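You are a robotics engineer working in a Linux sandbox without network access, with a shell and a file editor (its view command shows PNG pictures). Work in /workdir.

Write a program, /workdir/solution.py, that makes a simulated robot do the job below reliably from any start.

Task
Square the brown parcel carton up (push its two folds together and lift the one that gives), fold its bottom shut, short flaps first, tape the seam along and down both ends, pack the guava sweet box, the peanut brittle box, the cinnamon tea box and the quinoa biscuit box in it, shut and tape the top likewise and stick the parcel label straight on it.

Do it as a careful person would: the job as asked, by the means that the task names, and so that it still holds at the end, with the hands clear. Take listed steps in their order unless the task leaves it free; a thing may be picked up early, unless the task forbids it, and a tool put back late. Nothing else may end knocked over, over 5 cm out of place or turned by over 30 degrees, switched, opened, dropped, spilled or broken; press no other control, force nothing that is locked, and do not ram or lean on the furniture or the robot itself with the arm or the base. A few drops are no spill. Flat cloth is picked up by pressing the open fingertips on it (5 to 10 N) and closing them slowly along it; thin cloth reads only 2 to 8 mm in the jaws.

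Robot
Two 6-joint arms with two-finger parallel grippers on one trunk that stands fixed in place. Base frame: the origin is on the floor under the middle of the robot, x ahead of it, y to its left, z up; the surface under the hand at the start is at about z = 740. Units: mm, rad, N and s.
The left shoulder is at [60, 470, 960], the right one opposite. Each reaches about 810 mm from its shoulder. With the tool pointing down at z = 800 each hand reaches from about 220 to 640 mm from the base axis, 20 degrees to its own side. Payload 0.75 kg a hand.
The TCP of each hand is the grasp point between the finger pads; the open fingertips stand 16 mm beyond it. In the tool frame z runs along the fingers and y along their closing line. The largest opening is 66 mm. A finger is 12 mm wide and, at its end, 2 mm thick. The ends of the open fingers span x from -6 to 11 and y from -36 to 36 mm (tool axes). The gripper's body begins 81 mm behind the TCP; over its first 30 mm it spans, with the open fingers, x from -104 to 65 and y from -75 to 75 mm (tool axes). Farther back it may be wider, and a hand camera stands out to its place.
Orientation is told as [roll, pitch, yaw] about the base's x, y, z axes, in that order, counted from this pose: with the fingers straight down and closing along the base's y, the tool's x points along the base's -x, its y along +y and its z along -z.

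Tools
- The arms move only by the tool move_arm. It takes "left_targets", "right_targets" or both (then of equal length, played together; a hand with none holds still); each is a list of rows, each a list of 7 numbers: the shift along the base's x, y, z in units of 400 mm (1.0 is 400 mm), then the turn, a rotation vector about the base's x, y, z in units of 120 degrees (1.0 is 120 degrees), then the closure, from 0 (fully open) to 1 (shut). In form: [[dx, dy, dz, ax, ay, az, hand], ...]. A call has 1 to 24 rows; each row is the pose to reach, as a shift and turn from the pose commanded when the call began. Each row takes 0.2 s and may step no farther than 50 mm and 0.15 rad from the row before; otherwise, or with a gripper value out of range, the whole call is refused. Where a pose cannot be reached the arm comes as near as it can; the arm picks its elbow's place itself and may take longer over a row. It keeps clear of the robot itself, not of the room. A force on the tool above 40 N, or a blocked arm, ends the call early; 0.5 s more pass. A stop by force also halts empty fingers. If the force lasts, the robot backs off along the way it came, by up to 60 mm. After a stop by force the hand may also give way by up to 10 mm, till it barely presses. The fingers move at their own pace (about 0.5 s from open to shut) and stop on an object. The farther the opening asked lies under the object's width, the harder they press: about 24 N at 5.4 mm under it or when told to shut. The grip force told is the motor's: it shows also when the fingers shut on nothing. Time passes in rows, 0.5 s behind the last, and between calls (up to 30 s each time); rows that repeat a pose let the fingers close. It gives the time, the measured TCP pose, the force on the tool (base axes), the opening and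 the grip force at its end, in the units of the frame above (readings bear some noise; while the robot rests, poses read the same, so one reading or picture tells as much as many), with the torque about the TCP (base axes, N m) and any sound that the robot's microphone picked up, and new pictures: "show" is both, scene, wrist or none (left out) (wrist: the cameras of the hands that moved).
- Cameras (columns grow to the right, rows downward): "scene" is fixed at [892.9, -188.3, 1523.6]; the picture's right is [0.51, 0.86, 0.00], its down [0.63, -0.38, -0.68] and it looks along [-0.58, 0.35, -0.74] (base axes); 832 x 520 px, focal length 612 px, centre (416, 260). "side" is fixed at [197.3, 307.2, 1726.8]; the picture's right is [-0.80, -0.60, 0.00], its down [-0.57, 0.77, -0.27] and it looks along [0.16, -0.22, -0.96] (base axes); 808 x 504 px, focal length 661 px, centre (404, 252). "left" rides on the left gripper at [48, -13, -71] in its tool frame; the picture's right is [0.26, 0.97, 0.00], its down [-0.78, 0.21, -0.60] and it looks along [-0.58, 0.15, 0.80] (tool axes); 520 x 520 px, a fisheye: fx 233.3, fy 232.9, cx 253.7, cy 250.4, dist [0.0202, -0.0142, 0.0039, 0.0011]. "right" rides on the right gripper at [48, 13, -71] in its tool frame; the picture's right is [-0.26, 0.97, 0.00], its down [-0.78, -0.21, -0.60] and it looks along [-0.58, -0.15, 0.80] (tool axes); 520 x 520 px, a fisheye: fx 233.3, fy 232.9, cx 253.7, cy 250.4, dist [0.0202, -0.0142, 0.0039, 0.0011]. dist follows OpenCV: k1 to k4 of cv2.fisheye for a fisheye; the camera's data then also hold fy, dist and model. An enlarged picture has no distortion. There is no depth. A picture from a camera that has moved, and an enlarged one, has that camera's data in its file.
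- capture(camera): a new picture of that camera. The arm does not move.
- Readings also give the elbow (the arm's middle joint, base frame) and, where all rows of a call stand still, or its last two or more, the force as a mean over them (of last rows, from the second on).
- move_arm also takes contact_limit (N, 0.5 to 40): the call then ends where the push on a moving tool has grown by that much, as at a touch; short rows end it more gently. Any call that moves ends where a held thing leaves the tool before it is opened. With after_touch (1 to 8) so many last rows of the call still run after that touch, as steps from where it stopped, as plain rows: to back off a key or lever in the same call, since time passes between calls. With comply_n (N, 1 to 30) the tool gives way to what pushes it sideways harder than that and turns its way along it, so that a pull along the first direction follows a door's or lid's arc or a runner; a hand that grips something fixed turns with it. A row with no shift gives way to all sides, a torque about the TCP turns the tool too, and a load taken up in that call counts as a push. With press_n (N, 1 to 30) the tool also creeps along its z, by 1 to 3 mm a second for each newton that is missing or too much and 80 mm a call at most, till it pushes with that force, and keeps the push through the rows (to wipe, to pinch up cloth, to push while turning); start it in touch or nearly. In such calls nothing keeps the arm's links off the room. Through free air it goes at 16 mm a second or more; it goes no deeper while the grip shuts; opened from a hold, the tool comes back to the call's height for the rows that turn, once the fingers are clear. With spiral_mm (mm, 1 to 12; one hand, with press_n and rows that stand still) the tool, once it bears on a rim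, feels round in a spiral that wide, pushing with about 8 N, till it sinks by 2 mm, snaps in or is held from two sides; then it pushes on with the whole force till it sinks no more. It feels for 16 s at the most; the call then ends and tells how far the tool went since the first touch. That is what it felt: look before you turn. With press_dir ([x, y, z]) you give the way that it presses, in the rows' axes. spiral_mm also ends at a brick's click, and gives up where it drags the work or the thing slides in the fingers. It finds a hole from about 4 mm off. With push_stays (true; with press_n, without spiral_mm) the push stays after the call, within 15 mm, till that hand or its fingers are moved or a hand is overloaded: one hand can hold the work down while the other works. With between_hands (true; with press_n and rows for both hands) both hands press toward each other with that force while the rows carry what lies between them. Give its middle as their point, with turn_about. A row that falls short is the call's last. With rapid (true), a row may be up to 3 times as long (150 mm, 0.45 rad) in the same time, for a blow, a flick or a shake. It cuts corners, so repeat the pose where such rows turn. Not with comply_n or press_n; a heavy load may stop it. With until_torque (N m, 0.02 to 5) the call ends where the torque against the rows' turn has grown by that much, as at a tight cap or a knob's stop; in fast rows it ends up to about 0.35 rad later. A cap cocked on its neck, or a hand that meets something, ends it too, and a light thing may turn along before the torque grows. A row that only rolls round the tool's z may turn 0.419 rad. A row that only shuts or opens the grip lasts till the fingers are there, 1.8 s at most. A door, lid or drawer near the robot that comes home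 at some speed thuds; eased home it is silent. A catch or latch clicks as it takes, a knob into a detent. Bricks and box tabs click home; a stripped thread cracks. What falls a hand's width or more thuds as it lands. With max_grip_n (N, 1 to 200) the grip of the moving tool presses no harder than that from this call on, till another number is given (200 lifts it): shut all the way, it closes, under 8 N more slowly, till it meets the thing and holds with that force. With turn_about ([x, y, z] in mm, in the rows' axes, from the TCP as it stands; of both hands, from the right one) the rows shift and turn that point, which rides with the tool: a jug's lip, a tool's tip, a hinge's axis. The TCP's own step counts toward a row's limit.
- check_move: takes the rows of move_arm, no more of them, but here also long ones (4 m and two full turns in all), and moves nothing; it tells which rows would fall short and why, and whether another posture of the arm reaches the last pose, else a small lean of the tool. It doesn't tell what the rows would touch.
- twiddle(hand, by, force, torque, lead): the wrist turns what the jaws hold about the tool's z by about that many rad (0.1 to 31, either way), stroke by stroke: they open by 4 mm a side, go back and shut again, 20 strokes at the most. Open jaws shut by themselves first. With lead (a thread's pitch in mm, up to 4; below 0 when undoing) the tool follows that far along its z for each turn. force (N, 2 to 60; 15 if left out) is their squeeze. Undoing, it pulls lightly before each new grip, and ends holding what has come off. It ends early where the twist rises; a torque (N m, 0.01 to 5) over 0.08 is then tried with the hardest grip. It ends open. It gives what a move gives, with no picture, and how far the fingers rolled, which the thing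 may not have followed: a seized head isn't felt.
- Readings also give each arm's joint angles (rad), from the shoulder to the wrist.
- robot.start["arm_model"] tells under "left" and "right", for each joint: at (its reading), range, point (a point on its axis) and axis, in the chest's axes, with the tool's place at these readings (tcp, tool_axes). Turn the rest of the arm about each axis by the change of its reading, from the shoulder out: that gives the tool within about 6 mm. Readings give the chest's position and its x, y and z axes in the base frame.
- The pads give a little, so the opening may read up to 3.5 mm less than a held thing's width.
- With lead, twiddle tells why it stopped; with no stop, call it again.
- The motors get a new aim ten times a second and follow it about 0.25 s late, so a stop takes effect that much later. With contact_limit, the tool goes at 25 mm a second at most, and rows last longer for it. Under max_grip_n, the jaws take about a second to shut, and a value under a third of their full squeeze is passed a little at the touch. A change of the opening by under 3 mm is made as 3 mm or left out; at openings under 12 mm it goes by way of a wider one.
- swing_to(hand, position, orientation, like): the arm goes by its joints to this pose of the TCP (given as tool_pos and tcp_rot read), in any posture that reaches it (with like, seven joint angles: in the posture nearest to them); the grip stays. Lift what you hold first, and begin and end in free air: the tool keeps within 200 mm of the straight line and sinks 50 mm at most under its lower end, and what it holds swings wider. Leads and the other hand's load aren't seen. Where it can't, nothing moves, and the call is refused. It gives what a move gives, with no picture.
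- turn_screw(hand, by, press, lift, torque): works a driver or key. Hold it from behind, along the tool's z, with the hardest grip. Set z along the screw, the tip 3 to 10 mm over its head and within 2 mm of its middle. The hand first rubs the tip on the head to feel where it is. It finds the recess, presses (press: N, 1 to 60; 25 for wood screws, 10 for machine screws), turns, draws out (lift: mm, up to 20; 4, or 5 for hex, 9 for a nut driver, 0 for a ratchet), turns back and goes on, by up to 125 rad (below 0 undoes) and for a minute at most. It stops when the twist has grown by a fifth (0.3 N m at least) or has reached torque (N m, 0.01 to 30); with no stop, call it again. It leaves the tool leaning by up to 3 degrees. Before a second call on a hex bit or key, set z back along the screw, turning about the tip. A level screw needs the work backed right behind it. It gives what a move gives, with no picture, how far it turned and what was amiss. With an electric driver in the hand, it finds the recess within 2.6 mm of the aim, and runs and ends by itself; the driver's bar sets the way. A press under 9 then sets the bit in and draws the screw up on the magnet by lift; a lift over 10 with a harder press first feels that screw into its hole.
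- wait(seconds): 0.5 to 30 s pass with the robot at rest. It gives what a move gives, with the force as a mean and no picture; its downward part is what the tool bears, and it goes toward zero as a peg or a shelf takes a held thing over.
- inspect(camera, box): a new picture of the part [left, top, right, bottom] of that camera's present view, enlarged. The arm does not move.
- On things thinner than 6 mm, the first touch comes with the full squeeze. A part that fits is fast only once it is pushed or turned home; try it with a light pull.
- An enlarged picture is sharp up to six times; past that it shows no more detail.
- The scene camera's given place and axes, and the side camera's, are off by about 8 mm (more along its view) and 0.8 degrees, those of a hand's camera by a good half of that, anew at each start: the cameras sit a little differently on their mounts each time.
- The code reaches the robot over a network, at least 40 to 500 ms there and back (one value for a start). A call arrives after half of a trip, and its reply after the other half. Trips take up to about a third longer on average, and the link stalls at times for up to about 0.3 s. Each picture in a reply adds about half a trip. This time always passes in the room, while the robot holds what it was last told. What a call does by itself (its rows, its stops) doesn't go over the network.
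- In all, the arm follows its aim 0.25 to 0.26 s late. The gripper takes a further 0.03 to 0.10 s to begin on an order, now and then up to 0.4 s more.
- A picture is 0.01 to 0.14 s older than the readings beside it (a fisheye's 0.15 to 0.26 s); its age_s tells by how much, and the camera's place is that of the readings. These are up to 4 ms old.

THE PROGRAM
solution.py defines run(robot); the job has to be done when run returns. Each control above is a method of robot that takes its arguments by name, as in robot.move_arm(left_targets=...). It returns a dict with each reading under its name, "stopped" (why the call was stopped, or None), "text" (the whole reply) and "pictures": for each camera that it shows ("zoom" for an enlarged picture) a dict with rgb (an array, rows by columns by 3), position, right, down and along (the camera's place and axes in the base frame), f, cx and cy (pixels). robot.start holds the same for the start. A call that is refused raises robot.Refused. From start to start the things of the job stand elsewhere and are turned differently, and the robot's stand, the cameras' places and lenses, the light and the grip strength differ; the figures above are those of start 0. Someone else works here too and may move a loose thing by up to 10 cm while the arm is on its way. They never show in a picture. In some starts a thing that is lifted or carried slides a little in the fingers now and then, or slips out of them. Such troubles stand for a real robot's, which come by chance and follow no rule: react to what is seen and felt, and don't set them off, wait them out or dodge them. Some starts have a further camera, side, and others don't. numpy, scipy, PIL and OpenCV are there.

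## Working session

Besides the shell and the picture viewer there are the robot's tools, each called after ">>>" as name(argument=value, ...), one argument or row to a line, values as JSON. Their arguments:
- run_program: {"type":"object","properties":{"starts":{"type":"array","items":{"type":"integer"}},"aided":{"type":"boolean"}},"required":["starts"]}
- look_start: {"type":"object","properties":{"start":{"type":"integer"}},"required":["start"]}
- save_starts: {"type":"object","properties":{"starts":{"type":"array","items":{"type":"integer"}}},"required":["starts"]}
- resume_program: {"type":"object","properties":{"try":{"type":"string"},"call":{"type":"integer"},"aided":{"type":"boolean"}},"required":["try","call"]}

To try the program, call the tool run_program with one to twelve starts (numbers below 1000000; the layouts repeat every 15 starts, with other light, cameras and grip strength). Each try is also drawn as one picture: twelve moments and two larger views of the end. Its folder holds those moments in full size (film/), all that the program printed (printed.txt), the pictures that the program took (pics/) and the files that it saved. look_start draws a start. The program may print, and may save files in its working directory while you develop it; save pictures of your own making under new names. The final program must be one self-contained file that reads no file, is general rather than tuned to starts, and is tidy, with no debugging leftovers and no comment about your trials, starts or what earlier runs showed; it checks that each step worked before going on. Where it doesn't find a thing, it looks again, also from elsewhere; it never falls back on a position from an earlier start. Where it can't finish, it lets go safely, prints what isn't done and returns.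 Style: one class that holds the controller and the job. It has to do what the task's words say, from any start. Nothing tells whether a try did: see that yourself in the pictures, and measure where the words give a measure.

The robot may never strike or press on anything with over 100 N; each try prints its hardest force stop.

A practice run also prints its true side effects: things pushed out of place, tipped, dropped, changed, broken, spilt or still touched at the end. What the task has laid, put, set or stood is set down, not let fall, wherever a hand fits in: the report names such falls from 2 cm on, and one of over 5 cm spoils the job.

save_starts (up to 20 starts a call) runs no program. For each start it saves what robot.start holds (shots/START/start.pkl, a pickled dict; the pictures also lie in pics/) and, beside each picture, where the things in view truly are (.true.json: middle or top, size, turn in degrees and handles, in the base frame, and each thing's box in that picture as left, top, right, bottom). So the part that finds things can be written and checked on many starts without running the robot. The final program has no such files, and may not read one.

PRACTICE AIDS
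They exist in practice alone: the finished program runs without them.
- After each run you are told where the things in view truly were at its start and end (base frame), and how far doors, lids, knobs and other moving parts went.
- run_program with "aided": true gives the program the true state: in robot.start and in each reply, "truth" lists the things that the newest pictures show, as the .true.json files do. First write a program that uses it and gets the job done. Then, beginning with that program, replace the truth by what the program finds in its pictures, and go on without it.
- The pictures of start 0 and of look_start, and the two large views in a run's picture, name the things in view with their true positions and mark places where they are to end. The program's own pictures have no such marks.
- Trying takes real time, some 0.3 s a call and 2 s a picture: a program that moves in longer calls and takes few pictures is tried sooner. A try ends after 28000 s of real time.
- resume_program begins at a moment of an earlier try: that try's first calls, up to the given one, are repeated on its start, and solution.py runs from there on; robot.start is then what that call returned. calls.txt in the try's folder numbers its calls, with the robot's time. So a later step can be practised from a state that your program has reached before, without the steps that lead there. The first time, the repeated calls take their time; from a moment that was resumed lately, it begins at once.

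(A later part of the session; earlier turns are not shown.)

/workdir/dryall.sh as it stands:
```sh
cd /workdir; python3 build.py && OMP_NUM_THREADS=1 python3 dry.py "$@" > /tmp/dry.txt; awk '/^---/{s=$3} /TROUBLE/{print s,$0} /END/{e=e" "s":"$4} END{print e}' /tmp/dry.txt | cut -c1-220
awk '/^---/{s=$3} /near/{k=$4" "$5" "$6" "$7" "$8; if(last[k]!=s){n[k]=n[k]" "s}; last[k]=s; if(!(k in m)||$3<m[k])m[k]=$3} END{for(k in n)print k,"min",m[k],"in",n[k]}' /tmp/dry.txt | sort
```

```bash
cd /workdir && cat src/00_head.py src/10_control.py
```

```text
"""Square, tape, pack, close and label a parcel carton with two arms.

Lengths are mm, forces N and angles rad unless a name or a docstring says degrees.
A pose is a pair (position, rotation matrix) in the base frame.
"""
import re
from collections import namedtuple
from contextlib import suppress
from itertools import groupby, product
from operator import itemgetter

import cv2
import numpy as np
from scipy import ndimage
from scipy.sparse import csgraph
from scipy.spatial.transform import Rotation

HANDS = ("left", "right")
X, Y, Z = np.eye(3)
DOWN = np.diag([-1.0, 1.0, -1.0])
TABLE = 740.0

# Arm: link lengths, joint ranges and the stiffness of the joint servos (N mm / rad).
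UPPER_ARM = np.array([59.55, 0.0, 300.0])
UPPER_LENGTH = float(np.linalg.norm(UPPER_ARM))
STRAIGHT = float(np.arctan2(UPPER_ARM[0], UPPER_ARM[2]))
FOREARM, HAND_LENGTH, FINGERTIP = 300.0, 199.8, 16.0
JOINT_RANGE = np.array([[-3.05, 3.05], [-1.81, 1.22], [0.04, 3.10],
                        [-3.05, 3.05], [-1.83, 2.19], [-3.05, 3.05]])
STIFFNESS = np.array([86.0, 330.0, 220.0, 48.0, 105.0, 30.0]) * 1e3
# Bent less than this, the wrist is so straight that poses no longer tell its two rolls apart.
LEAST_BEND = 0.15
# The arm's weight, lumped at elbow, wrist and tool; the share of it that sags each joint and that
# comes back as friction; and the joints' friction without load (N mm).
WEIGHTS = np.array([8.0, 7.7, 3.7])
SAG, DRAG, FRICTION = np.array([[0, 0.9, 0.5, 0.4, 0.4, 0], [0, 0.42, 0, 0, 0, 0], [130, 1400, 1600, 100, 450, 80]])
OPEN, SHUT = 0.0, 1.0
TIP = np.array([3.0, 0.0, FINGERTIP])
# Balls that enclose a finger (beside its pad) and the rest of the hand: x, y, z in the tool frame, radius.
FINGER_BALLS = np.array([[3, 1, 13, 4], [3, 3, 5, 7], [2, 7, -8, 10], [1, 10, -20, 13], [1, 14, -33, 16],
                         [0, 18, -56, 22]], float)
HAND_BALLS = np.array([[x, y, -87, 21] for x in (-7, 7) for y in (-58, -29, 29, 58)]
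                      + [[0, 73, -72, 7], [0, -73, -72, 7], [0, 0, -115, 38], [0, 0, -155, 34], [0, 0, -200, 34],
                         [50, 0, -75, 18], [-45, 0, -125, 20], [-82, 0, -125, 32]], float)

CAMERA = np.array([48.0, 0.0, -71.0])
# Poses to look from at the start: x, y, z, lean, the way it leans and the hand's turn about the upright (degrees).
TOUR = {"left": [(330, 330, 1060, 0, 0, 0), (400, 600, 930, 0, 0, 0), (330, 560, 960, 35, -70, -40),
                 (420, 430, 930, 25, 180, -100), (470, 280, 900, 20, -60, -130), (400, 150, 920, 40, -70, -60),
                 (480, 200, 900, 30, 0, 10), (440, 380, 920, 25, 80, 80), (340, 250, 1000, 10, 180, 30)],
        "right": [(330, -260, 1040, 0, 0, 0), (350, -130, 920, 0, 0, 0), (440, -100, 930, 35, 40, 60),
                  (480, -200, 900, 20, 100, 130), (400, -280, 900, 30, 90, 90), (330, -330, 930, 20, 180, 30),
                  (450, -260, 900, 25, -40, -50), (400, -180, 900, 15, 180, -20), (330, -200, 1000, 15, 60, 40)]}

GOODS = {"guava sweet box": (80, 50, 38), "peanut brittle box": (75, 45, 35),
         "cinnamon tea box": (70, 50, 40), "quinoa biscuit box": (80, 45, 36)}
BOARD, CARTON_FLOOR = 9.0, 8.0
# How the left hand may hold a box that it packs: its lean (degrees), the end it faces and its shift from the middle.
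PACKING_FORMS = ((10, 1, 12), (10, -1, 12))
# Hue and its tolerance (degrees) and least saturation; the label is white.
COLOURS = {"carton": (38, 17, 0.2), "gun": (0, 13, 0.3), "label": None,
           "guava sweet box": (324, 20, 0.17), "peanut brittle box": (34, 14, 0.45),
           "cinnamon tea box": (105, 30, 0.3), "quinoa biscuit box": (214, 20, 0.3)}

# Carton: x runs across the seam, away from the robot, and y along it, to the left.
# A place is (x, y, degrees). STATION is where both hands reach all flaps and both ends of the seam.
STATION = np.array([415.0, 258.0, -12.0])
PACKING = np.array([430.0, 328.0, -12.0])
FLAPS = {"left": (0, 1), "right": (0, -1), "far": (1, 0), "near": (-1, 0)}
FLAP = 76.0
# How far the carton moves to the right as it opens.
DRIFT = 25.0
UPRIGHT, INVERTED = 103.0, 177.0
# Angle of a flap (degrees), how far from its crease a fingertip pushes it, and the force a long flap takes.
FLAP_ARC = ((0, 62, 2), (10, 61, 6), (20, 60, 7), (30, 58, 6), (45, 56, 5), (60, 53, 4), (75, 51, 3), (90, 49, 3))
# Angle of a long flap that is led by its corner, and the force on it across and down.
BEND_ARC = ((0, 0, 12), (10, 4, 13), (20, 5, 12), (30, 3, 11), (45, 1, 9), (60, 0, 7), (72, 0, 8))
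# Where the creased flaps come to rest (degrees).
SHORT_REST, LONG_REST = 73, 50

# Tape gun: x runs from the middle of the handle toward the roller, z along the roll's axle.
GUN_GRASP, GUN_HUB, GUN_ROLLER = np.array([[36, 0, 29], [124, 28, 55], [230, -32, 29]])
GUN_BALLS = np.array([[151, 28, 29, 34], [97, 28, 29, 34], [124, 55, 29, 34], [124, 1, 29, 34], [230, -32, 41, 17],
                      [230, -32, 17, 17], [190, -9, 29, 30]], float)
# How it hangs in the hand: the grasp's shift along x and z, and its droop and twist (degrees).
GUN_HOLD = np.array([-4.0, -2.0, 53.0, 0.0])
GUN_WEIGHT = 3.5
# The label's height on its feeder, and how far from the seam its middle is to lie.
LABEL_HEIGHT, LABEL_SPOT = 75.0, -33.0

Step = namedtuple("Step", "p R grip push joints", defaults=(None,) * 5)
Step.__doc__ = """A waypoint of one hand. None keeps the last value; push is the force that the hand is
to exert there; with joints (True or a posture) the way there is straight in joint space."""

Box = namedtuple("Box", "centre axes half")

Held = namedtuple("Held", "name width least down origin")
Held.__doc__ = """A thing in a hand: the opening it reads and under which it is gone, the way that is down
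for it in the tool frame, and the waypoints it was taken by."""

Trouble = RuntimeError
first = itemgetter(0)


def vec(*values):
    return np.array(values, float)


def unit(v):
    v = np.asarray(v, float)
    return v / np.linalg.norm(v, axis=-1, keepdims=True)


def turn(axis, degrees):
    return Rotation.from_rotvec(unit(axis) * np.radians(degrees)).as_matrix()


def rotvec(R):
    return Rotation.from_matrix(R).as_rotvec()


def from_rotvec(v):
    return Rotation.from_rotvec(v).as_matrix()


def heading(degrees):
    return vec(np.cos(np.radians(degrees)), np.sin(np.radians(degrees)), 0.0)


def bearing(v):
    return float(np.degrees(np.arctan2(v[1], v[0])))


def wrap(degrees, period=360.0):
    return (degrees + period / 2) % period - period / 2


def leaning(toward, degrees):
    """The direction that leans from straight down toward a level direction."""
    return unit(toward) * np.sin(np.radians(degrees)) - Z * np.cos(np.radians(degrees))


def tool_axes(z, x=None, y=None):
    """The tool orientation with the fingers along z and its x or y as near as can be to the one given."""
    z = unit(z)
    if x is not None:
        x = unit(x - z * (z @ x))
        return np.stack([x, np.cross(z, x), z], 1)
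    y = unit(y - z * (z @ y))
    return np.stack([np.cross(y, z), y, z], 1)


def slanted(lean, way, roll):
    """The tool orientation that leans toward a bearing; with no roll the camera is on the upper side."""
    return turn(Z, way) @ turn(Y, -lean) @ turn(Z, roll + 180) @ DOWN


def about(axis, angle):
    c, s = np.cos(angle), np.sin(angle)
    R = np.eye(3)
    i, j = (axis + 1) % 3, (axis + 2) % 3
    R[i, i], R[i, j], R[j, i], R[j, j] = c, -s, s, c
    return R


def side_of(hand):
    return -1.0 if hand == "left" else 1.0


def within_range(q, margin=0.0):
    return q is not None and bool(np.all(q > JOINT_RANGE[:, 0] + margin) and np.all(q < JOINT_RANGE[:, 1] - margin))


def joint_way(a, b, fractions):
    return [a + (b - a) * f for f in fractions]


def shortest_way(postures, free):
    """The shortest chain from the first posture to the second whose legs are all free; None if none is found."""
    postures, checked = np.array(postures), set()
    cost = np.linalg.norm((postures[:, None] - postures) * vec(2, 2, 1.5, 1, 1, 0.5), axis=2) + 0.2
    for _ in range(1500):
        following, chain = csgraph.dijkstra(cost, indices=1, return_predecessors=True)[1], [0]
        if following[0] < 0:
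            break
        while chain[-1] != 1:
            chain.append(following[chain[-1]])
        for i, j in zip(chain, chain[1:]):
            if (i, j) not in checked and not free(postures[i], postures[j]):
                cost[i, j] = cost[j, i] = np.inf
                break
            checked.add((i, j))
        else:
            return list(postures[chain])
    return None


def reaching(point, R, spot=TIP, **more):
    """The waypoint that brings a spot of the tool frame, the fingertips unless told, to a point."""
    return Step(point - R @ spot, R, **more)


def level_box(centre, yaw, size):
    return Box(np.asarray(centre, float), turn(Z, yaw), np.asarray(size, float) / 2)


def distance_to(boxes, points):
    """How far each of some points is from the nearest of some boxes; less than 0 inside one."""
    d = np.array([np.abs((points - box.centre) @ box.axes) - box.half for box in boxes])
    return (np.linalg.norm(np.maximum(d, 0), axis=-1) + np.minimum(d.max(-1), 0)).min(0)


def project(view, points):
    """Pixel coordinates (pixel middles at whole numbers) of points in a view."""
    d = (np.asarray(points, float) - view["p"]) @ view["R"]
    if view["dist"] is None:
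        scale = 1 / np.maximum(d[..., 2], 1e-6)
    else:
        r = np.hypot(d[..., 0], d[..., 1]) + 1e-9
        angle = np.arctan2(r, d[..., 2])
        scale = angle * np.polyval([*view["dist"][::-1], 1.0], np.minimum(angle, 1.7) ** 2) / r
    return view["centre"] + view["focal"] * d[..., :2] * scale[..., None]


def camera_rays(view, pixels):
    """Unit rays through pixels, in the camera's own axes."""
    m = (np.asarray(pixels, float) - view["centre"]) / view["focal"]
    if view["dist"] is None:
        return unit(np.concatenate([m, np.ones_like(m[..., :1])], -1))
    r = np.linalg.norm(m, axis=-1, keepdims=True) + 1e-9
    angle = r
    for _ in range(8):
        angle = r / np.polyval([*view["dist"][::-1], 1.0], angle ** 2)
    return np.concatenate([np.sin(angle) * m / r, np.cos(angle)], -1)


def placed(place, points):
    """Points of a thing's own frame, whose origin is on the table, in the base frame."""
    return vec(place[0], place[1], TABLE) + points @ about(2, np.radians(place[2])).T


def bounds(place, shape):
    """The upright box that encloses a shape and reaches down to the table."""
    low, high = shape.min((0, 1)) * vec(1, 1, 0), shape.max((0, 1))
    return level_box(placed(place, (low + high) / 2), place[2], high - low)


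def sheet(corner, side, other):
    """The outline of a parallelogram. A shape is an array of such outlines."""
    f = np.linspace(0, 1, 6, endpoint=False)[:, None]
    return corner + np.vstack([f * side, side + f * other, other + (1 - f) * side, (1 - f) * other])


def block(low, high):
    low, high = vec(*low), vec(*high)
    edges = np.diag(high - low)
    return np.array([sheet(corner, sign * edges[i - 1], sign * edges[i - 2])
                     for i in range(3) for corner, sign in ((low, 1), (high, -1))])


def tube_shape(angle, length=253.0):
    """The carton lying, with its walls at an angle (degrees); cut short, its far end is shut."""
    c, s = np.cos(np.radians(angle)), np.sin(np.radians(angle))
    corner, floor, wall, out = vec(-126.5, 110 + 75 * c, 4), -220 * Y, vec(0, -150 * c, 150 * s), vec(0, 4 * s, 4 * c)
    return np.array([sheet(corner + shift - side / 70, length * X, side * 36 / 35) for shift, side in
                     ((-4 * Z, floor), (wall + 4 * Z, floor), (out, wall), (floor - out, wall))]
                    + [sheet(corner + length * X, wall, floor)] * (length < 253))


def on_flap(flap, angle, radius, along=0.0):
    """A point of a flap's outer face, from the middle of the rim, and that face's normal."""
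    out = vec(*FLAPS[flap], 0)
    c, s = np.cos(np.radians(angle)), np.sin(np.radians(angle))
    crease = out * vec(77, 112, 0) - 3.5 * abs(out[1]) * Z + along * np.abs(np.cross(Z, out))
    normal = c * out + s * Z
    return crease + radius * (c * Z - s * out) + 2 * normal, normal


def standing_shape(height, left, right, far, near):
    """The carton standing, with the angles (degrees) of its upper flaps."""
    faces = list(block((-79, -114, 0), (79, 114, height)))
    for flap, angle in zip(FLAPS, (left, right, far, near)):
        half = 74 if flap in HANDS else 110
        corner, edge, end = (on_flap(flap, angle, *where)[0] for where in ((0, -half), (FLAP, -half), (0, half)))
        faces.append(sheet(corner + height * Z, edge - corner, end - corner))
    return np.array(faces)


def goods_shape(name, foot):
    length, width, height = GOODS[name]
    return block((-length / 2, -width / 2, foot), (length / 2, width / 2, foot + height))


def label_shape(height):
    return sheet(vec(-57, -38, height), 114 * X, 76 * Y)[None]


def gun_in_hand(hold):
    """The gun's origin and axes in the tool frame."""
    axes = turn(Y, -hold[2]) @ turn(X, 180) @ turn(Z, hold[3])
    return -axes @ (GUN_GRASP + vec(hold[0], 0, hold[1])), axes


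GUN_HANDLE = block((-64, -10.5, 15), (64, 10.5, 43.5))
GUN_RED = np.vstack([GUN_HANDLE, [[GUN_HUB + 37.5 * heading(degrees) for degrees in range(0, 360, 15)]]])
BULK = {"gun": [GUN_HANDLE, block((64, -26, 0), (180, 82, 58)), block((170, -45, 0), (243, 20, 58))],
        "label": [label_shape(LABEL_HEIGHT), block((-37, -59, 0), (89, 59, LABEL_HEIGHT + 2))]}

class ParcelPacker:
    def __init__(self, robot):
        self.robot = robot
        self.reading = robot.start
        self.zero = {h: np.zeros(6) for h in HANDS}
        self.shift = {h: np.zeros(3) for h in HANDS}
        self.mount = {h: np.zeros(6) for h in HANDS}
        self.grip = {h: OPEN for h in HANDS}
        self.push = {h: np.zeros(3) for h in HANDS}
        self.slack = {h: np.zeros(6) for h in HANDS}
        self.trim = {h: np.zeros(6) for h in HANDS}
        self.aim = {h: self.joints(h) for h in HANDS}
        self.command = {h: self.read_pose(h) for h in HANDS}
        self.synced = {h: False for h in HANDS}
        self.load = {h: np.zeros((0, 4)) for h in HANDS}
        self.tint = {h: np.ones(3) for h in HANDS}
        self.places, self.shapes = {}, {}
        self.rim, self.hold, self.holding, self.packed, self.trail = 0.0, GUN_HOLD, {}, [], []
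        self.label_form, self.squeezed, self.table_edge = None, False, 0.0
        self.gun_home, self.doubt, self.upset, self.dice = None, np.zeros(4), False, np.random.default_rng(0)
        self.things = {"table": [level_box((800, 0, TABLE - 200), 0, (1200, 3000, 400))],
                       "stand": [level_box((-24, 0, 733), 0, (420, 1200, 200))]}
        self.keep_off(625.0)

    # ------------------------------------------------------------------ kinematics

    def shoulder(self, hand):
        return vec(60.0, -470.0 * side_of(hand), 960.0) + self.shift[hand]

    def arm_chain(self, hand, q):
< truncated lines 339-534 >
...nd")

    def forget(self, hand):
        """The way that a hand has come is not to be gone back."""
        self.trail = [{h: path for h, path in rows.items() if h != hand} for rows in self.trail if set(rows) != {hand}]

    def swing(self, hand, q):
        """In free air: goes to a posture close by, joint by joint."""
        slack = np.clip(self.slack[hand] + (q - self.aim[hand]) / 0.003, -1, 1)
        motors = self.motor_aim(hand, q, slack, self.push[hand])
        p, R = self.motor_pose(hand, motors)
        stop = self.call("swing_to", hand=hand, position=p.tolist(), like=np.insert(motors, 2, 0.0).tolist(),
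                         orientation=Rotation.from_matrix(R @ DOWN).as_euler("xyz").tolist())["stopped"]
        self.aim[hand], self.command[hand] = (self.joints(hand), self.read_pose(hand)) if stop else (q, (p, R))
        self.slack[hand], self.synced[hand] = slack, not stop
        self.check_holds(stop or "")
        if stop:
            raise Trouble(f"a swing was cut short ({stop})")

    def sync(self, hand):
        """In free air: makes the robot's commanded pose known exactly."""
        if not self.synced[hand]:
            self.swing(hand, self.aim[hand])

    # ------------------------------------------------------------------ clearance

    def balls(self, hand, q, grip, fingers=True, loaded=True):
        """Balls (x, y, z, radius) that enclose an arm and what it holds."""
        points, _, p, R = self.arm_chain(hand, q)
        finger = FINGER_BALLS[0 if fingers else 4:] + vec(0, 33 * (1 - grip), 0, 0)
        tool = np.vstack([finger, finger * vec(1, -1, 1, 1), HAND_BALLS] + [self.load[hand]] * loaded)
        links = [[*(a + (b - a) * f), 34] for a, b in (points[1:3], points[2:4]) for f in (0.4, 0.6, 0.8, 1.0)]
        return np.vstack([np.c_[p + tool[:, :3] @ R.T, tool[:, 3]], links])

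    def keep_off(self, x):
        """Marks the table beyond the work as taken."""
        self.things["background"] = [level_box((x + 300, 250, 900), 0, (600, 500, 450))]

    def clearances(self, hand, q, grip=None, skip=(), fingers=True):
        """How near an arm in a posture comes to each known thing, to the other arm, and to tilting its load over."""
        mine = self.balls(hand, q, self.grip[hand] if grip is None else grip, fingers)
        gaps = {name: (distance_to(boxes, mine[:, :3]) - mine[:, 3]).min()
                for name, boxes in self.things.items() if name not in skip}
        base = level_box(self.shoulder(hand) - 60 * Z, 0, (170, 170, 170))
        gaps["shoulder"] = (distance_to([base], mine[:-8, :3]) - mine[:-8, 3]).min()
        if hand in self.holding:
            gaps["tilt"] = -80 - 200 * self.forward(hand, q)[1][2] @ self.holding[hand].down
        other = HANDS[hand == "left"]
        if other not in skip:
            its = self.balls(other, self.aim[other], self.grip[other])
            gaps[other] = (np.linalg.norm(mine[:, None, :3] - its[:, :3], axis=2) - mine[:, 3:] - its[:, 3]).min()
        return gaps

    def postures(self, hand, steps, samples=3):
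        """For each posture of the wrist in which some waypoints can be followed, the postures on the way."""
        plain = self.inverse(hand, steps[0].p, steps[0].R)
        if plain is None:
            return
        flipped = np.r_[plain[:3], wrap(plain[3] + np.pi, 2 * np.pi), -plain[4], wrap(plain[5] + np.pi, 2 * np.pi)]
        for start in filter(within_range, (plain, flipped)):
            way = [start]
            for step in steps[1:]:
                more = self.trace(hand, way[-1], step, np.linspace(0, 1, samples + 1)[1:])
                if more is None:
                    break
                way += more
            else:
                yield np.array(way)

    def ease(self, hand, steps):
        """How far (in mm, more or less) a way stays from the arm's limits, and its postures."""
        best = -np.inf, -np.inf, None
        for way in self.postures(hand, steps):
            limits = np.minimum(way - JOINT_RANGE[:, 0], JOINT_RANGE[:, 1] - way).min()
            stretch = (UPPER_LENGTH + FOREARM) * (1 - np.cos((way[:, 2].min() - STRAIGHT) / 2))
            margin = min(150 * limits, stretch + 3, 150 * (np.abs(way[:, 4]).min() - 0.1), 40.0)
            origin = self.aim[hand] * (hand in self.holding)
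            merit = min(margin, 20) - 2 * np.abs(way[0] - origin)[3:].max() - 10 * (origin[4] * way[0, 4] < 0)
            best = max(best, (merit, margin, way), key=first)
        return best[1:]

    def room(self, hand, steps, skip=(), grip=None, fingers=False, beat=-np.inf):
        """How far a way stays from the arm's limits and from other things; only the first if that's under beat."""
        score, way = self.ease(hand, steps)
        if score <= beat:
            return score
        return min(score, *(min(self.clearances(hand, q, grip, skip, fingers).values()) for q in way[::-2]))

    def roomiest(self, hand, path, forms, enough=15.0, beat=-3.0, **more):
        """The first form in which a path has enough room, else the one in which it has most; and that room."""
        best = beat, None
        for form in forms:
            best = max(best, (self.room(hand, path(form), beat=best[0], **more), form), key=first)
            if best[0] >= enough:
                break
        return best

    def choose(self, hand, path, forms, enough=15.0, **more):
        """The waypoints of a path in its roomiest form."""
        form = self.roomiest(hand, path, forms, enough, **more)[1]
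        if form is None:
            raise Trouble(f"the {hand} hand has no room for its next move")
        return path(form)

    def route(self, hand, step, skip=(), then=()):
        """Waypoints of a short way through free air to a pose from which further ones can be followed."""
        way = self.ease(hand, [step, *then])[1]
        if way is None:
            raise Trouble(f"the {hand} hand cannot reach {np.round(step.p)}")
        grip, dice = min(self.grip[hand], self.grip[hand] if step.grip is None else step.grip), self.dice

        def gaps(q):
            return vec(*self.clearances(hand, q, grip, skip).values())

        def clear(q):
            """The room that is asked for grows with the distance from the two ends."""
            p = self.forward(hand, q)[0]
            wanted = np.min([room - 2 + widening * np.linalg.norm(p - end) for end, room in funnels], 0)
            return np.all(gaps(q) >= np.minimum(wanted, 30))

        def free(a, b):
            fractions = dice.permutation(np.linspace(0, 1, 3 + int(np.abs(b - a).max() / 0.035)))
            return all(map(clear, joint_way(a, b, fractions)))

        def upright(q):
            """A posture near to one in which the load hangs as it should."""
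            p, R = self.forward(hand, q)
            righting = Rotation.align_vectors([-Z], [R @ self.holding[hand].down])[0].as_matrix()
            return self.inverse(hand, p + 150 * dice.random() * Z, righting @ R, q)

        ends, stops = [self.aim[hand], way[0]], [self.inverse(hand, vec(300, -400 * side_of(hand), 1150), DOWN)]
        funnels = [(self.forward(hand, q)[0], gaps(q)) for q in ends]
        for q, other in (ends, ends[::-1]):
            p, R = self.forward(hand, q)
            stops += self.trace(hand, other, Step(p + 120 * Z, R), np.linspace(0.2, 1, 5)) or []
            inward = unit((self.shoulder(hand) - p) * vec(1, 1, 0))
            found = (self.inverse(hand, p + up * Z + back * way, R, q) for way in (inward, -R[:, 2])
                     for up, back in ((30, 0), (0, 40), (60, 0), (110, 0), (180, 0), (260, 0), (110, 70), (200, 120)))
            stops += filter(within_range, found)
        for count, widening in ((0, 0.25), (100, 0.25), (300, 0.15), (500, 0.0)):
            more = [a + (b - a) * dice.random(6) + dice.normal(0, 0.1 + count / 1500, 6)
                    for a, b in dice.choice(ends + stops, (count, 2))]
            if hand in self.holding:
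                more[::2] = map(upright, more[::2])
            fit = [q for q in stops + more if within_range(q, 0.03) and abs(q[4]) > LEAST_BEND and clear(q)]
            way = shortest_way(ends + fit, free)
            if way:
                leg = np.abs(way[-2] - way[-1]).max()
                slowing = joint_way(*way[-2:], [1 - rest / leg for rest in (0.1, 0.05, 0.02) if rest < leg])
                return [Step(grip=step.grip, joints=q) for q in (*np.repeat(way[1:-1], 2, 0), *slowing, way[-1])]
        raise Trouble(f"the {hand} hand finds no free way to {np.round(step.p)}")

    def travel(self, hand, steps, skip=()):
        """Goes through free air to the first of some waypoints, ready to follow the others."""
        self.trim[hand], self.push[hand] = np.zeros(6), GUN_WEIGHT * Z * self.has(hand, "gun")
        rows = self.plan({hand: self.route(hand, steps[0], skip, steps[1:])}, 30.0, 0.11)[hand]
        bends = [self.aim[hand][4], *(q[4] for q, *_ in rows)]
        straight = [min(pair) < LEAST_BEND and max(pair) > -LEAST_BEND for pair in zip(bends, bends[1:])]
        try:
            for by_joints, part in groupby(zip(straight + [False] * 2, rows + rows[-1:] * 2), key=first):
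                part = [row for _, row in part]
                if by_joints:
                    self.swing(hand, part[-1][0])
                else:
                    self.sync(hand)
                    self.play_all({hand: part}, {})
        finally:
            self.forget(hand)
        if np.abs(self.aim[hand] - self.joints(hand)).max() > 0.3:
            self.aim[hand], self.synced[hand] = self.joints(hand), False
            raise Trouble(f"the {hand} arm has come into another posture")
        self.trim[hand] = np.clip(self.aim[hand] - self.joints(hand), -0.02, 0.02) * (1 if hand in self.holding else 0.4)

    def settle(self, hand, before, step):
        """In free air: comes from one waypoint to another again and again, till the hand arrives where it is sent."""
        for _ in range(5):
            self.move(**{hand: [before, step]}, pace=8, dwell=2)
            if np.abs(self.lag(hand) * vec(0.5, 0.5, 1)).max() < 0.8:
                return
            if self.lag(hand)[2] > 9:
                raise Trouble(f"the {hand} hand has come down on something")
            self.trim[hand] = self.trim[hand] + self.aim[hand] - self.joints(hand)

    def feel_table(self, hand, above, down):
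        """Presses the fingertips on the table, and corrects the arm's height by where they come to rest."""
        self.move(**{hand: [above, down._replace(push=-5 * Z)]}, pace=8, dwell=3)
        if abs(self.lag(hand)[2]) < 5:
            self.shift[hand] = self.shift[hand] - self.lag(hand)[2] * Z
        self.move(**{hand: above._replace(push=0 * Z)}, pace=8)

    # ------------------------------------------------------------------ cameras

    def look(self, hand):
        """A picture of a hand's camera, placed where that camera truly is."""
        picture = self.call("capture", camera=hand)["pictures"][hand]
        p, R = self.read_pose(hand)
        u, _, vt = np.linalg.svd(np.stack([picture[k] for k in ("right", "down", "along")], 1))
        view = dict(hand=hand, rgb=picture["rgb"], q=self.read_joints(hand),
                    on_tool=(R.T @ (picture["position"] - p), R.T @ u @ vt),
                    focal=vec(picture["f"], picture["fy"]), centre=vec(picture["cx"], picture["cy"]) - 0.5,
                    dist=list(picture["dist"]),
                    arms=[(h, self.read_joints(h), 1 - self.width(h) / 66) for h in HANDS])
        return self.place(view)

    def place(self, view):
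        p, R = self.forward(view["hand"], view["q"] + self.zero[view["hand"]])
        mount = self.mount[view["hand"]]
        view["tool"] = p, R
        view["p"] = p + R @ (view["on_tool"][0] + mount[:3])
        view["R"] = R @ from_rotvec(mount[3:]) @ view["on_tool"][1]
        return view

    def calibrate(self, views):
        """Fits the joints' zero points and the cameras' mounts to the features that the views share.
        The tool's position is taken to read true straight ahead of each shoulder."""
        sift, found = cv2.SIFT_create(1800, contrastThreshold=0.02), []
        for view in views:
            grey = cv2.resize(cv2.cvtColor(view["rgb"], cv2.COLOR_RGB2GRAY), None, fx=2, fy=2,
                              interpolation=cv2.INTER_CUBIC)
            keys, marks = sift.detectAndCompute(grey, None)
            pixels = (np.array([k.pt for k in keys]) - 0.75) / 2
            found.append((pixels, camera_rays(view, pixels), np.sqrt(marks / marks.sum(1, keepdims=True))))
        views_a, views_b, rays_a, rays_b = [], [], [], []
        for i, (pixels, rays, marks) in enumerate(found):
            for j, (pixels_j, rays_j, marks_j) in enumerate(found[:i]):
                if np.linalg.norm(views[i]["p"] - views[j]["p"]) < 25:
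                    continue
                likeness = marks @ marks_j.T
                best = likeness.argmax(1)
                gaps = np.sqrt(np.maximum(2 - 2 * np.partition(likeness, -2, axis=1)[:, -2:], 1e-6))
                good = np.flatnonzero((gaps[:, 1] < 0.75 * gaps[:, 0])
                                      & (likeness.argmax(0)[best] == np.arange(len(best)))
                                      & (np.linalg.norm(pixels - pixels_j[best], axis=1) > 4))
                views_a += [i] * len(good)
                views_b += [j] * len(good)
                rays_a.append(rays[good])
                rays_b.append(rays_j[best[good]])
        rays_a, rays_b, views_a, views_b = np.vstack(rays_a), np.vstack(rays_b), np.array(views_a), np.array(views_b)
        spread = np.tile(np.r_[np.radians([0.4, 0.4, 0.4, 2, 2, 2]), 3, 3, 3, np.radians([0.4, 0.4, 0.4])], 2)

        ahead = {h: self.inverse(h, self.shoulder(h) + vec(380, 0, -110), DOWN) for h in HANDS}

        def misfit(x):
            for h, part in zip(HANDS, (x * spread).reshape(2, 12)):
                self.zero[h], self.mount[h] = part[:6], part[6:]
                self.shift[h] = self.forward(h, ahead[h])[0] - self.forward(h, ahead[h] + self.zero[h])[0]
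            places, axes = (np.array([self.place(v)[k] for v in views]) for k in "pR")
            a = np.einsum("nij,nj->ni", axes[views_a], rays_a)
            b = np.einsum("nij,nj->ni", axes[views_b], rays_b)
            base = unit(places[views_b] - places[views_a])
            na, nb = np.cross(base, a), np.cross(base, b)
            return (na * b).sum(1) / np.sqrt((na ** 2).sum(1) + (nb ** 2).sum(1) + 1e-4)

        x = np.zeros(24)
        for scale in (0.06, 0.04, 0.03, 0.02, 0.015, 0.01, 0.007, 0.005, 0.003, 0.002, 0.002, 0.002, 0.002):
            r = misfit(x)
            J = np.stack([(misfit(x + 1e-3 * e) - r) / 1e-3 for e in np.eye(24)], 1)
            weight = 0.3 / (1 + (r / scale) ** 2) ** 2 / scale ** 2
            x = x - np.linalg.solve(J.T @ (J * weight[:, None]) + np.eye(24), J.T @ (weight * r) + x)
        return int((np.abs(misfit(x)) < 0.003).sum())
```

```bash
cd /workdir && (bash dryall.sh > /tmp/dry1.txt 2>&1 &) ; sed -n 24,232p src/10_control.py
```

```text
    # ------------------------------------------------------------------ kinematics

    def shoulder(self, hand):
        return vec(60.0, -470.0 * side_of(hand), 960.0) + self.shift[hand]

    def arm_chain(self, hand, q):
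        """Points on and directions of the six joint axes, and the tool's pose."""
        s = side_of(hand)
        waist = about(2, s * q[0])
        elbow = self.shoulder(hand) + waist @ about(1, q[1]) @ UPPER_ARM
        fore = waist @ about(1, q[1] + q[2] - np.pi / 2)
        wrist = elbow + FOREARM * fore[:, 0]
        rolled = fore @ about(0, s * q[3])
        last = rolled @ about(1, q[4]) @ about(0, s * q[5])
        points = np.array([self.shoulder(hand), self.shoulder(hand), elbow, wrist, wrist, wrist])
        axes = np.array([s * Z, waist[:, 1], waist[:, 1], s * fore[:, 0], rolled[:, 1], s * last[:, 0]])
        return points, axes, wrist + HAND_LENGTH * last[:, 0], last @ about(1, np.pi / 2)

    def forward(self, hand, q):
        return self.arm_chain(hand, q)[2:]

    def jacobian(self, hand, q):
        points, axes, p, _ = self.arm_chain(hand, q)
        return np.vstack([np.cross(axes, p - points).T, axes.T])

    def inverse(self, hand, p, R, near=None):
        """Elbow-up joint angles for a pose (nearest to a posture, else with the least forearm roll)."""
        s = side_of(hand)
        w = p - HAND_LENGTH * R[:, 2] - self.shoulder(hand)
        upper, reach = UPPER_LENGTH, np.linalg.norm(w)
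        if not 60 < reach < upper + FOREARM - 0.2:
            return None
        waist = np.arctan2(w[1], w[0])
        lift = (np.arctan2(np.hypot(w[0], w[1]), w[2]) - STRAIGHT
                - np.arccos((upper ** 2 + reach ** 2 - FOREARM ** 2) / (2 * upper * reach)))
        bend = np.pi + STRAIGHT - np.arccos((upper ** 2 + FOREARM ** 2 - reach ** 2) / (2 * upper * FOREARM))
        M = (about(2, waist) @ about(1, lift + bend - np.pi / 2)).T @ R @ about(1, -np.pi / 2)
        postures = []
        for f in (1, -1):
            q = vec(s * waist, lift, bend, s * np.arctan2(f * M[1, 0], -f * M[2, 0]),
                    f * np.arccos(np.clip(M[0, 0], -1, 1)), s * np.arctan2(f * M[0, 1], f * M[0, 2]))
            if near is not None:
                q[[3, 5]] += 2 * np.pi * np.round((near - q)[[3, 5]] / (2 * np.pi))
            postures.append(q)
        return min(postures, key=lambda q: abs(q[3]) if near is None else np.abs(q - near).sum())

    def motor_pose(self, hand, q):
        """The pose that the robot reads at some motor angles."""
        p, R = self.forward(hand, q)
        return p - self.shift[hand], R

    # ------------------------------------------------------------------ readings

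    def call(self, name, **arguments):
        try:
            reply = getattr(self.robot, name)(**arguments)
        except self.robot.Refused as refusal:
            raise Trouble(f"the robot refuses a call ({refusal})") from None
        if "left_tool_pos" in reply:
            self.reading = reply
        return reply

    def read_pose(self, hand):
        angles = self.reading[hand + "_tcp_rot"]
        return vec(*self.reading[hand + "_tool_pos"]), Rotation.from_euler("xyz", angles).as_matrix() @ DOWN

    def read_joints(self, hand):
        q = vec(*self.reading[hand + "_joint angles"])[[0, 1, 3, 4, 5, 6]]
        for _ in range(2):
            p, R = self.motor_pose(hand, q)
            told_p, told_R = self.read_pose(hand)
            J = self.jacobian(hand, q) * vec(1, 1, 1, 200, 200, 200)[:, None]
            gap = np.r_[told_p - p, 200 * rotvec(told_R @ R.T)]
            q = q + np.linalg.solve(J.T @ J + 400 * np.eye(6), J.T @ gap)
        return q

    def joints(self, hand):
        return self.read_joints(hand) + self.zero[hand]

    def pose(self, hand):
        """Where the tool truly is."""
        return self.forward(hand, self.joints(hand))

    def aimed(self, hand):
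        """Where the tool was last sent."""
        return self.forward(hand, self.aim[hand])

    def lag(self, hand):
        return self.pose(hand)[0] - self.aimed(hand)[0]

    def width(self, hand):
        return self.reading[hand + "_grip_width"]

    def has(self, hand, name):
        return hand in self.holding and self.holding[hand].name == name

    # ------------------------------------------------------------------ motion

    def motor_aim(self, hand, q, slack, push):
        """The motor angles that bring the joints to q against sag, friction and a force on the tool."""
        points, axes, p, _ = self.arm_chain(hand, q)
        weight = sum(np.cross(axes, lump - points)[:, 2] * force * (np.arange(6) < carriers)
                     for lump, force, carriers in zip((points[2], points[3], p), WEIGHTS, (2, 3, 6)))
        torque = self.jacobian(hand, q)[:3].T @ push + SAG * weight + (FRICTION + DRAG * np.abs(weight)) * slack
        return q - self.zero[hand] + torque / STIFFNESS + self.trim[hand]

    def trace(self, hand, q, step, fractions):
        """The postures at some fractions of the way from q to a waypoint; None if one is out of reach."""
        p0, R0 = self.forward(hand, q)
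        p1 = p0 if step.p is None else step.p
        R1 = R0 if step.R is None else step.R
        if step.joints is not None:
            goal = self.inverse(hand, p1, R1) if step.joints is True else step.joints
            return joint_way(q, goal, fractions) if within_range(goal) else None
        spin, way = rotvec(R1 @ R0.T), []
        for f in fractions:
            q = self.inverse(hand, p0 + (p1 - p0) * f, from_rotvec(spin * f) @ R0, q)
            if not within_range(q):
                return None
            way.append(q)
        return way

    def plan(self, paths, pace, spin):
        """Cuts the waypoints of one or both hands into rows of (posture, grip, push)."""
        rows = {h: [(self.aim[h], self.grip[h], self.push[h])] for h in paths}
        for i in range(max(map(len, paths.values()))):
            steps = {h: path[i] if i < len(path) else Step() for h, path in paths.items()}
            count = 1
            for h, step in steps.items():
                q, _, push = rows[h][-1]
                way = self.trace(h, q, step, np.linspace(0, 1, 9))
                if way is None:
                    raise Trouble(f"the {h} hand cannot reach {np.round(step.p if step.p is not None else 0)}")
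                for a, b in zip(way, way[1:]):
                    (pa, Ra), (pb, Rb) = self.forward(h, a), self.forward(h, b)
                    count = max(count, 8 * np.linalg.norm(pb - pa) / pace, 8 * np.abs(b - a).max() / 0.25,
                                8 * np.linalg.norm(rotvec(Rb @ Ra.T)) / spin)
                if step.push is not None:
                    count = max(count, np.linalg.norm(step.push - push) / 4)
            fractions = np.linspace(0, 1, int(np.ceil(count - 1e-3)) + 1)[1:]
            for h, step in steps.items():
                q, grip, push = rows[h][-1]
                way = self.trace(h, q, step, fractions)
                if way is None:
                    raise Trouble(f"the {h} hand cannot follow its way")
                end = push if step.push is None else step.push
                rows[h] += [(q, grip if step.grip is None else step.grip, push + (end - push) * f)
                            for q, f in zip(way, fractions)]
        return {h: r[1:] for h, r in rows.items()}

    def move(self, left=None, right=None, pace=30.0, spin=0.11, dwell=0, **options):
        """Moves along waypoints at pace mm and spin rad a row. Raises Trouble if it is stopped."""
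        paths = {h: [p] if isinstance(p, Step) else list(p) for h, p in zip(HANDS, (left, right)) if p is not None}
        rows = self.plan(paths, pace, spin)
        rows = {h: r + r[-1:] * dwell for h, r in rows.items()}
        self.play_all(rows, options)

    def play_all(self, rows, options):
        total, done = len(next(iter(rows.values()))), 0
        size = int(np.ceil(total / np.ceil(total / 22)))
        while done < total:
            done += self.play({h: r[done:done + size] for h, r in rows.items()}, options)

    def play(self, rows, options):
        """Makes one call of some rows, and tells how many of them are done."""
        targets, ends = {}, {}
        for h, path in rows.items():
            (p0, R0), q0, slack = self.command[h], self.aim[h], self.slack[h]
            last_p, last_R = p0, R0
            targets[h + "_targets"] = []
            for q, grip, push in path:
                slack, q0 = np.clip(slack + (q - q0) / 0.003, -1, 1), q
                p, R = self.motor_pose(h, self.motor_aim(h, q, slack, push))
                shift, spin = p - last_p, rotvec(R @ last_R.T)
                last_p = last_p + shift * min(1.0, 49 / (np.linalg.norm(shift) + 1e-9))
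                last_R = from_rotvec(spin * min(1.0, 0.147 / (np.linalg.norm(spin) + 1e-9))) @ last_R
                targets[h + "_targets"].append(
                    [*map(float, (last_p - p0) / 400), *map(float, rotvec(last_R @ R0.T) / np.radians(120)), float(grip)])
            ends[h] = (last_p, last_R), slack
        reply = self.call("move_arm", **targets, **options)
        stop = reply["stopped"] or "out of reach" * ("out of reach" in reply["text"])
        row = re.search(r"in row (\d+)", stop)
        rows = {h: path[:max(1, int(row[1])) if row else None] for h, path in rows.items()}
        jammed = bool(stop) and "the held thing left" not in stop
        if jammed:
            reached = sum(np.abs([q - self.joints(h) for q, *_ in path]).sum(1) for h, path in rows.items()).argmin()
            rows = {h: [*path[:reached], (self.joints(h), path[-1][1], 0 * Z)] for h, path in rows.items()}
        self.trail.append({h: [(self.aim[h], self.grip[h], self.push[h]), *path] for h, path in rows.items()})
        for h, path in rows.items():
            self.aim[h], self.grip[h], self.push[h] = path[-1]
            self.command[h], self.slack[h] = (self.read_pose(h), 0 * ends[h][1]) if stop else ends[h]
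            self.synced[h] &= not stop
        self.check_holds(stop)
        if jammed:
            raise Trouble(f"a move was cut short ({stop})")
        return len(next(iter(rows.values())))

    def check_holds(self, stop):
        for h, held in self.holding.items():
            if self.width(h) < held.least or f"({h} hand): the held thing left" in stop:
                self.lose(h)
                raise Trouble(f"the {held.name} has slipped from the {h} hand")

    def forget(self, hand):
        """The way that a hand has come is not to be gone back."""
        self.trail = [{h: path for h, path in rows.items() if h != hand} for rows in self.trail if set(rows) != {hand}]

    def swing(self, hand, q):
```

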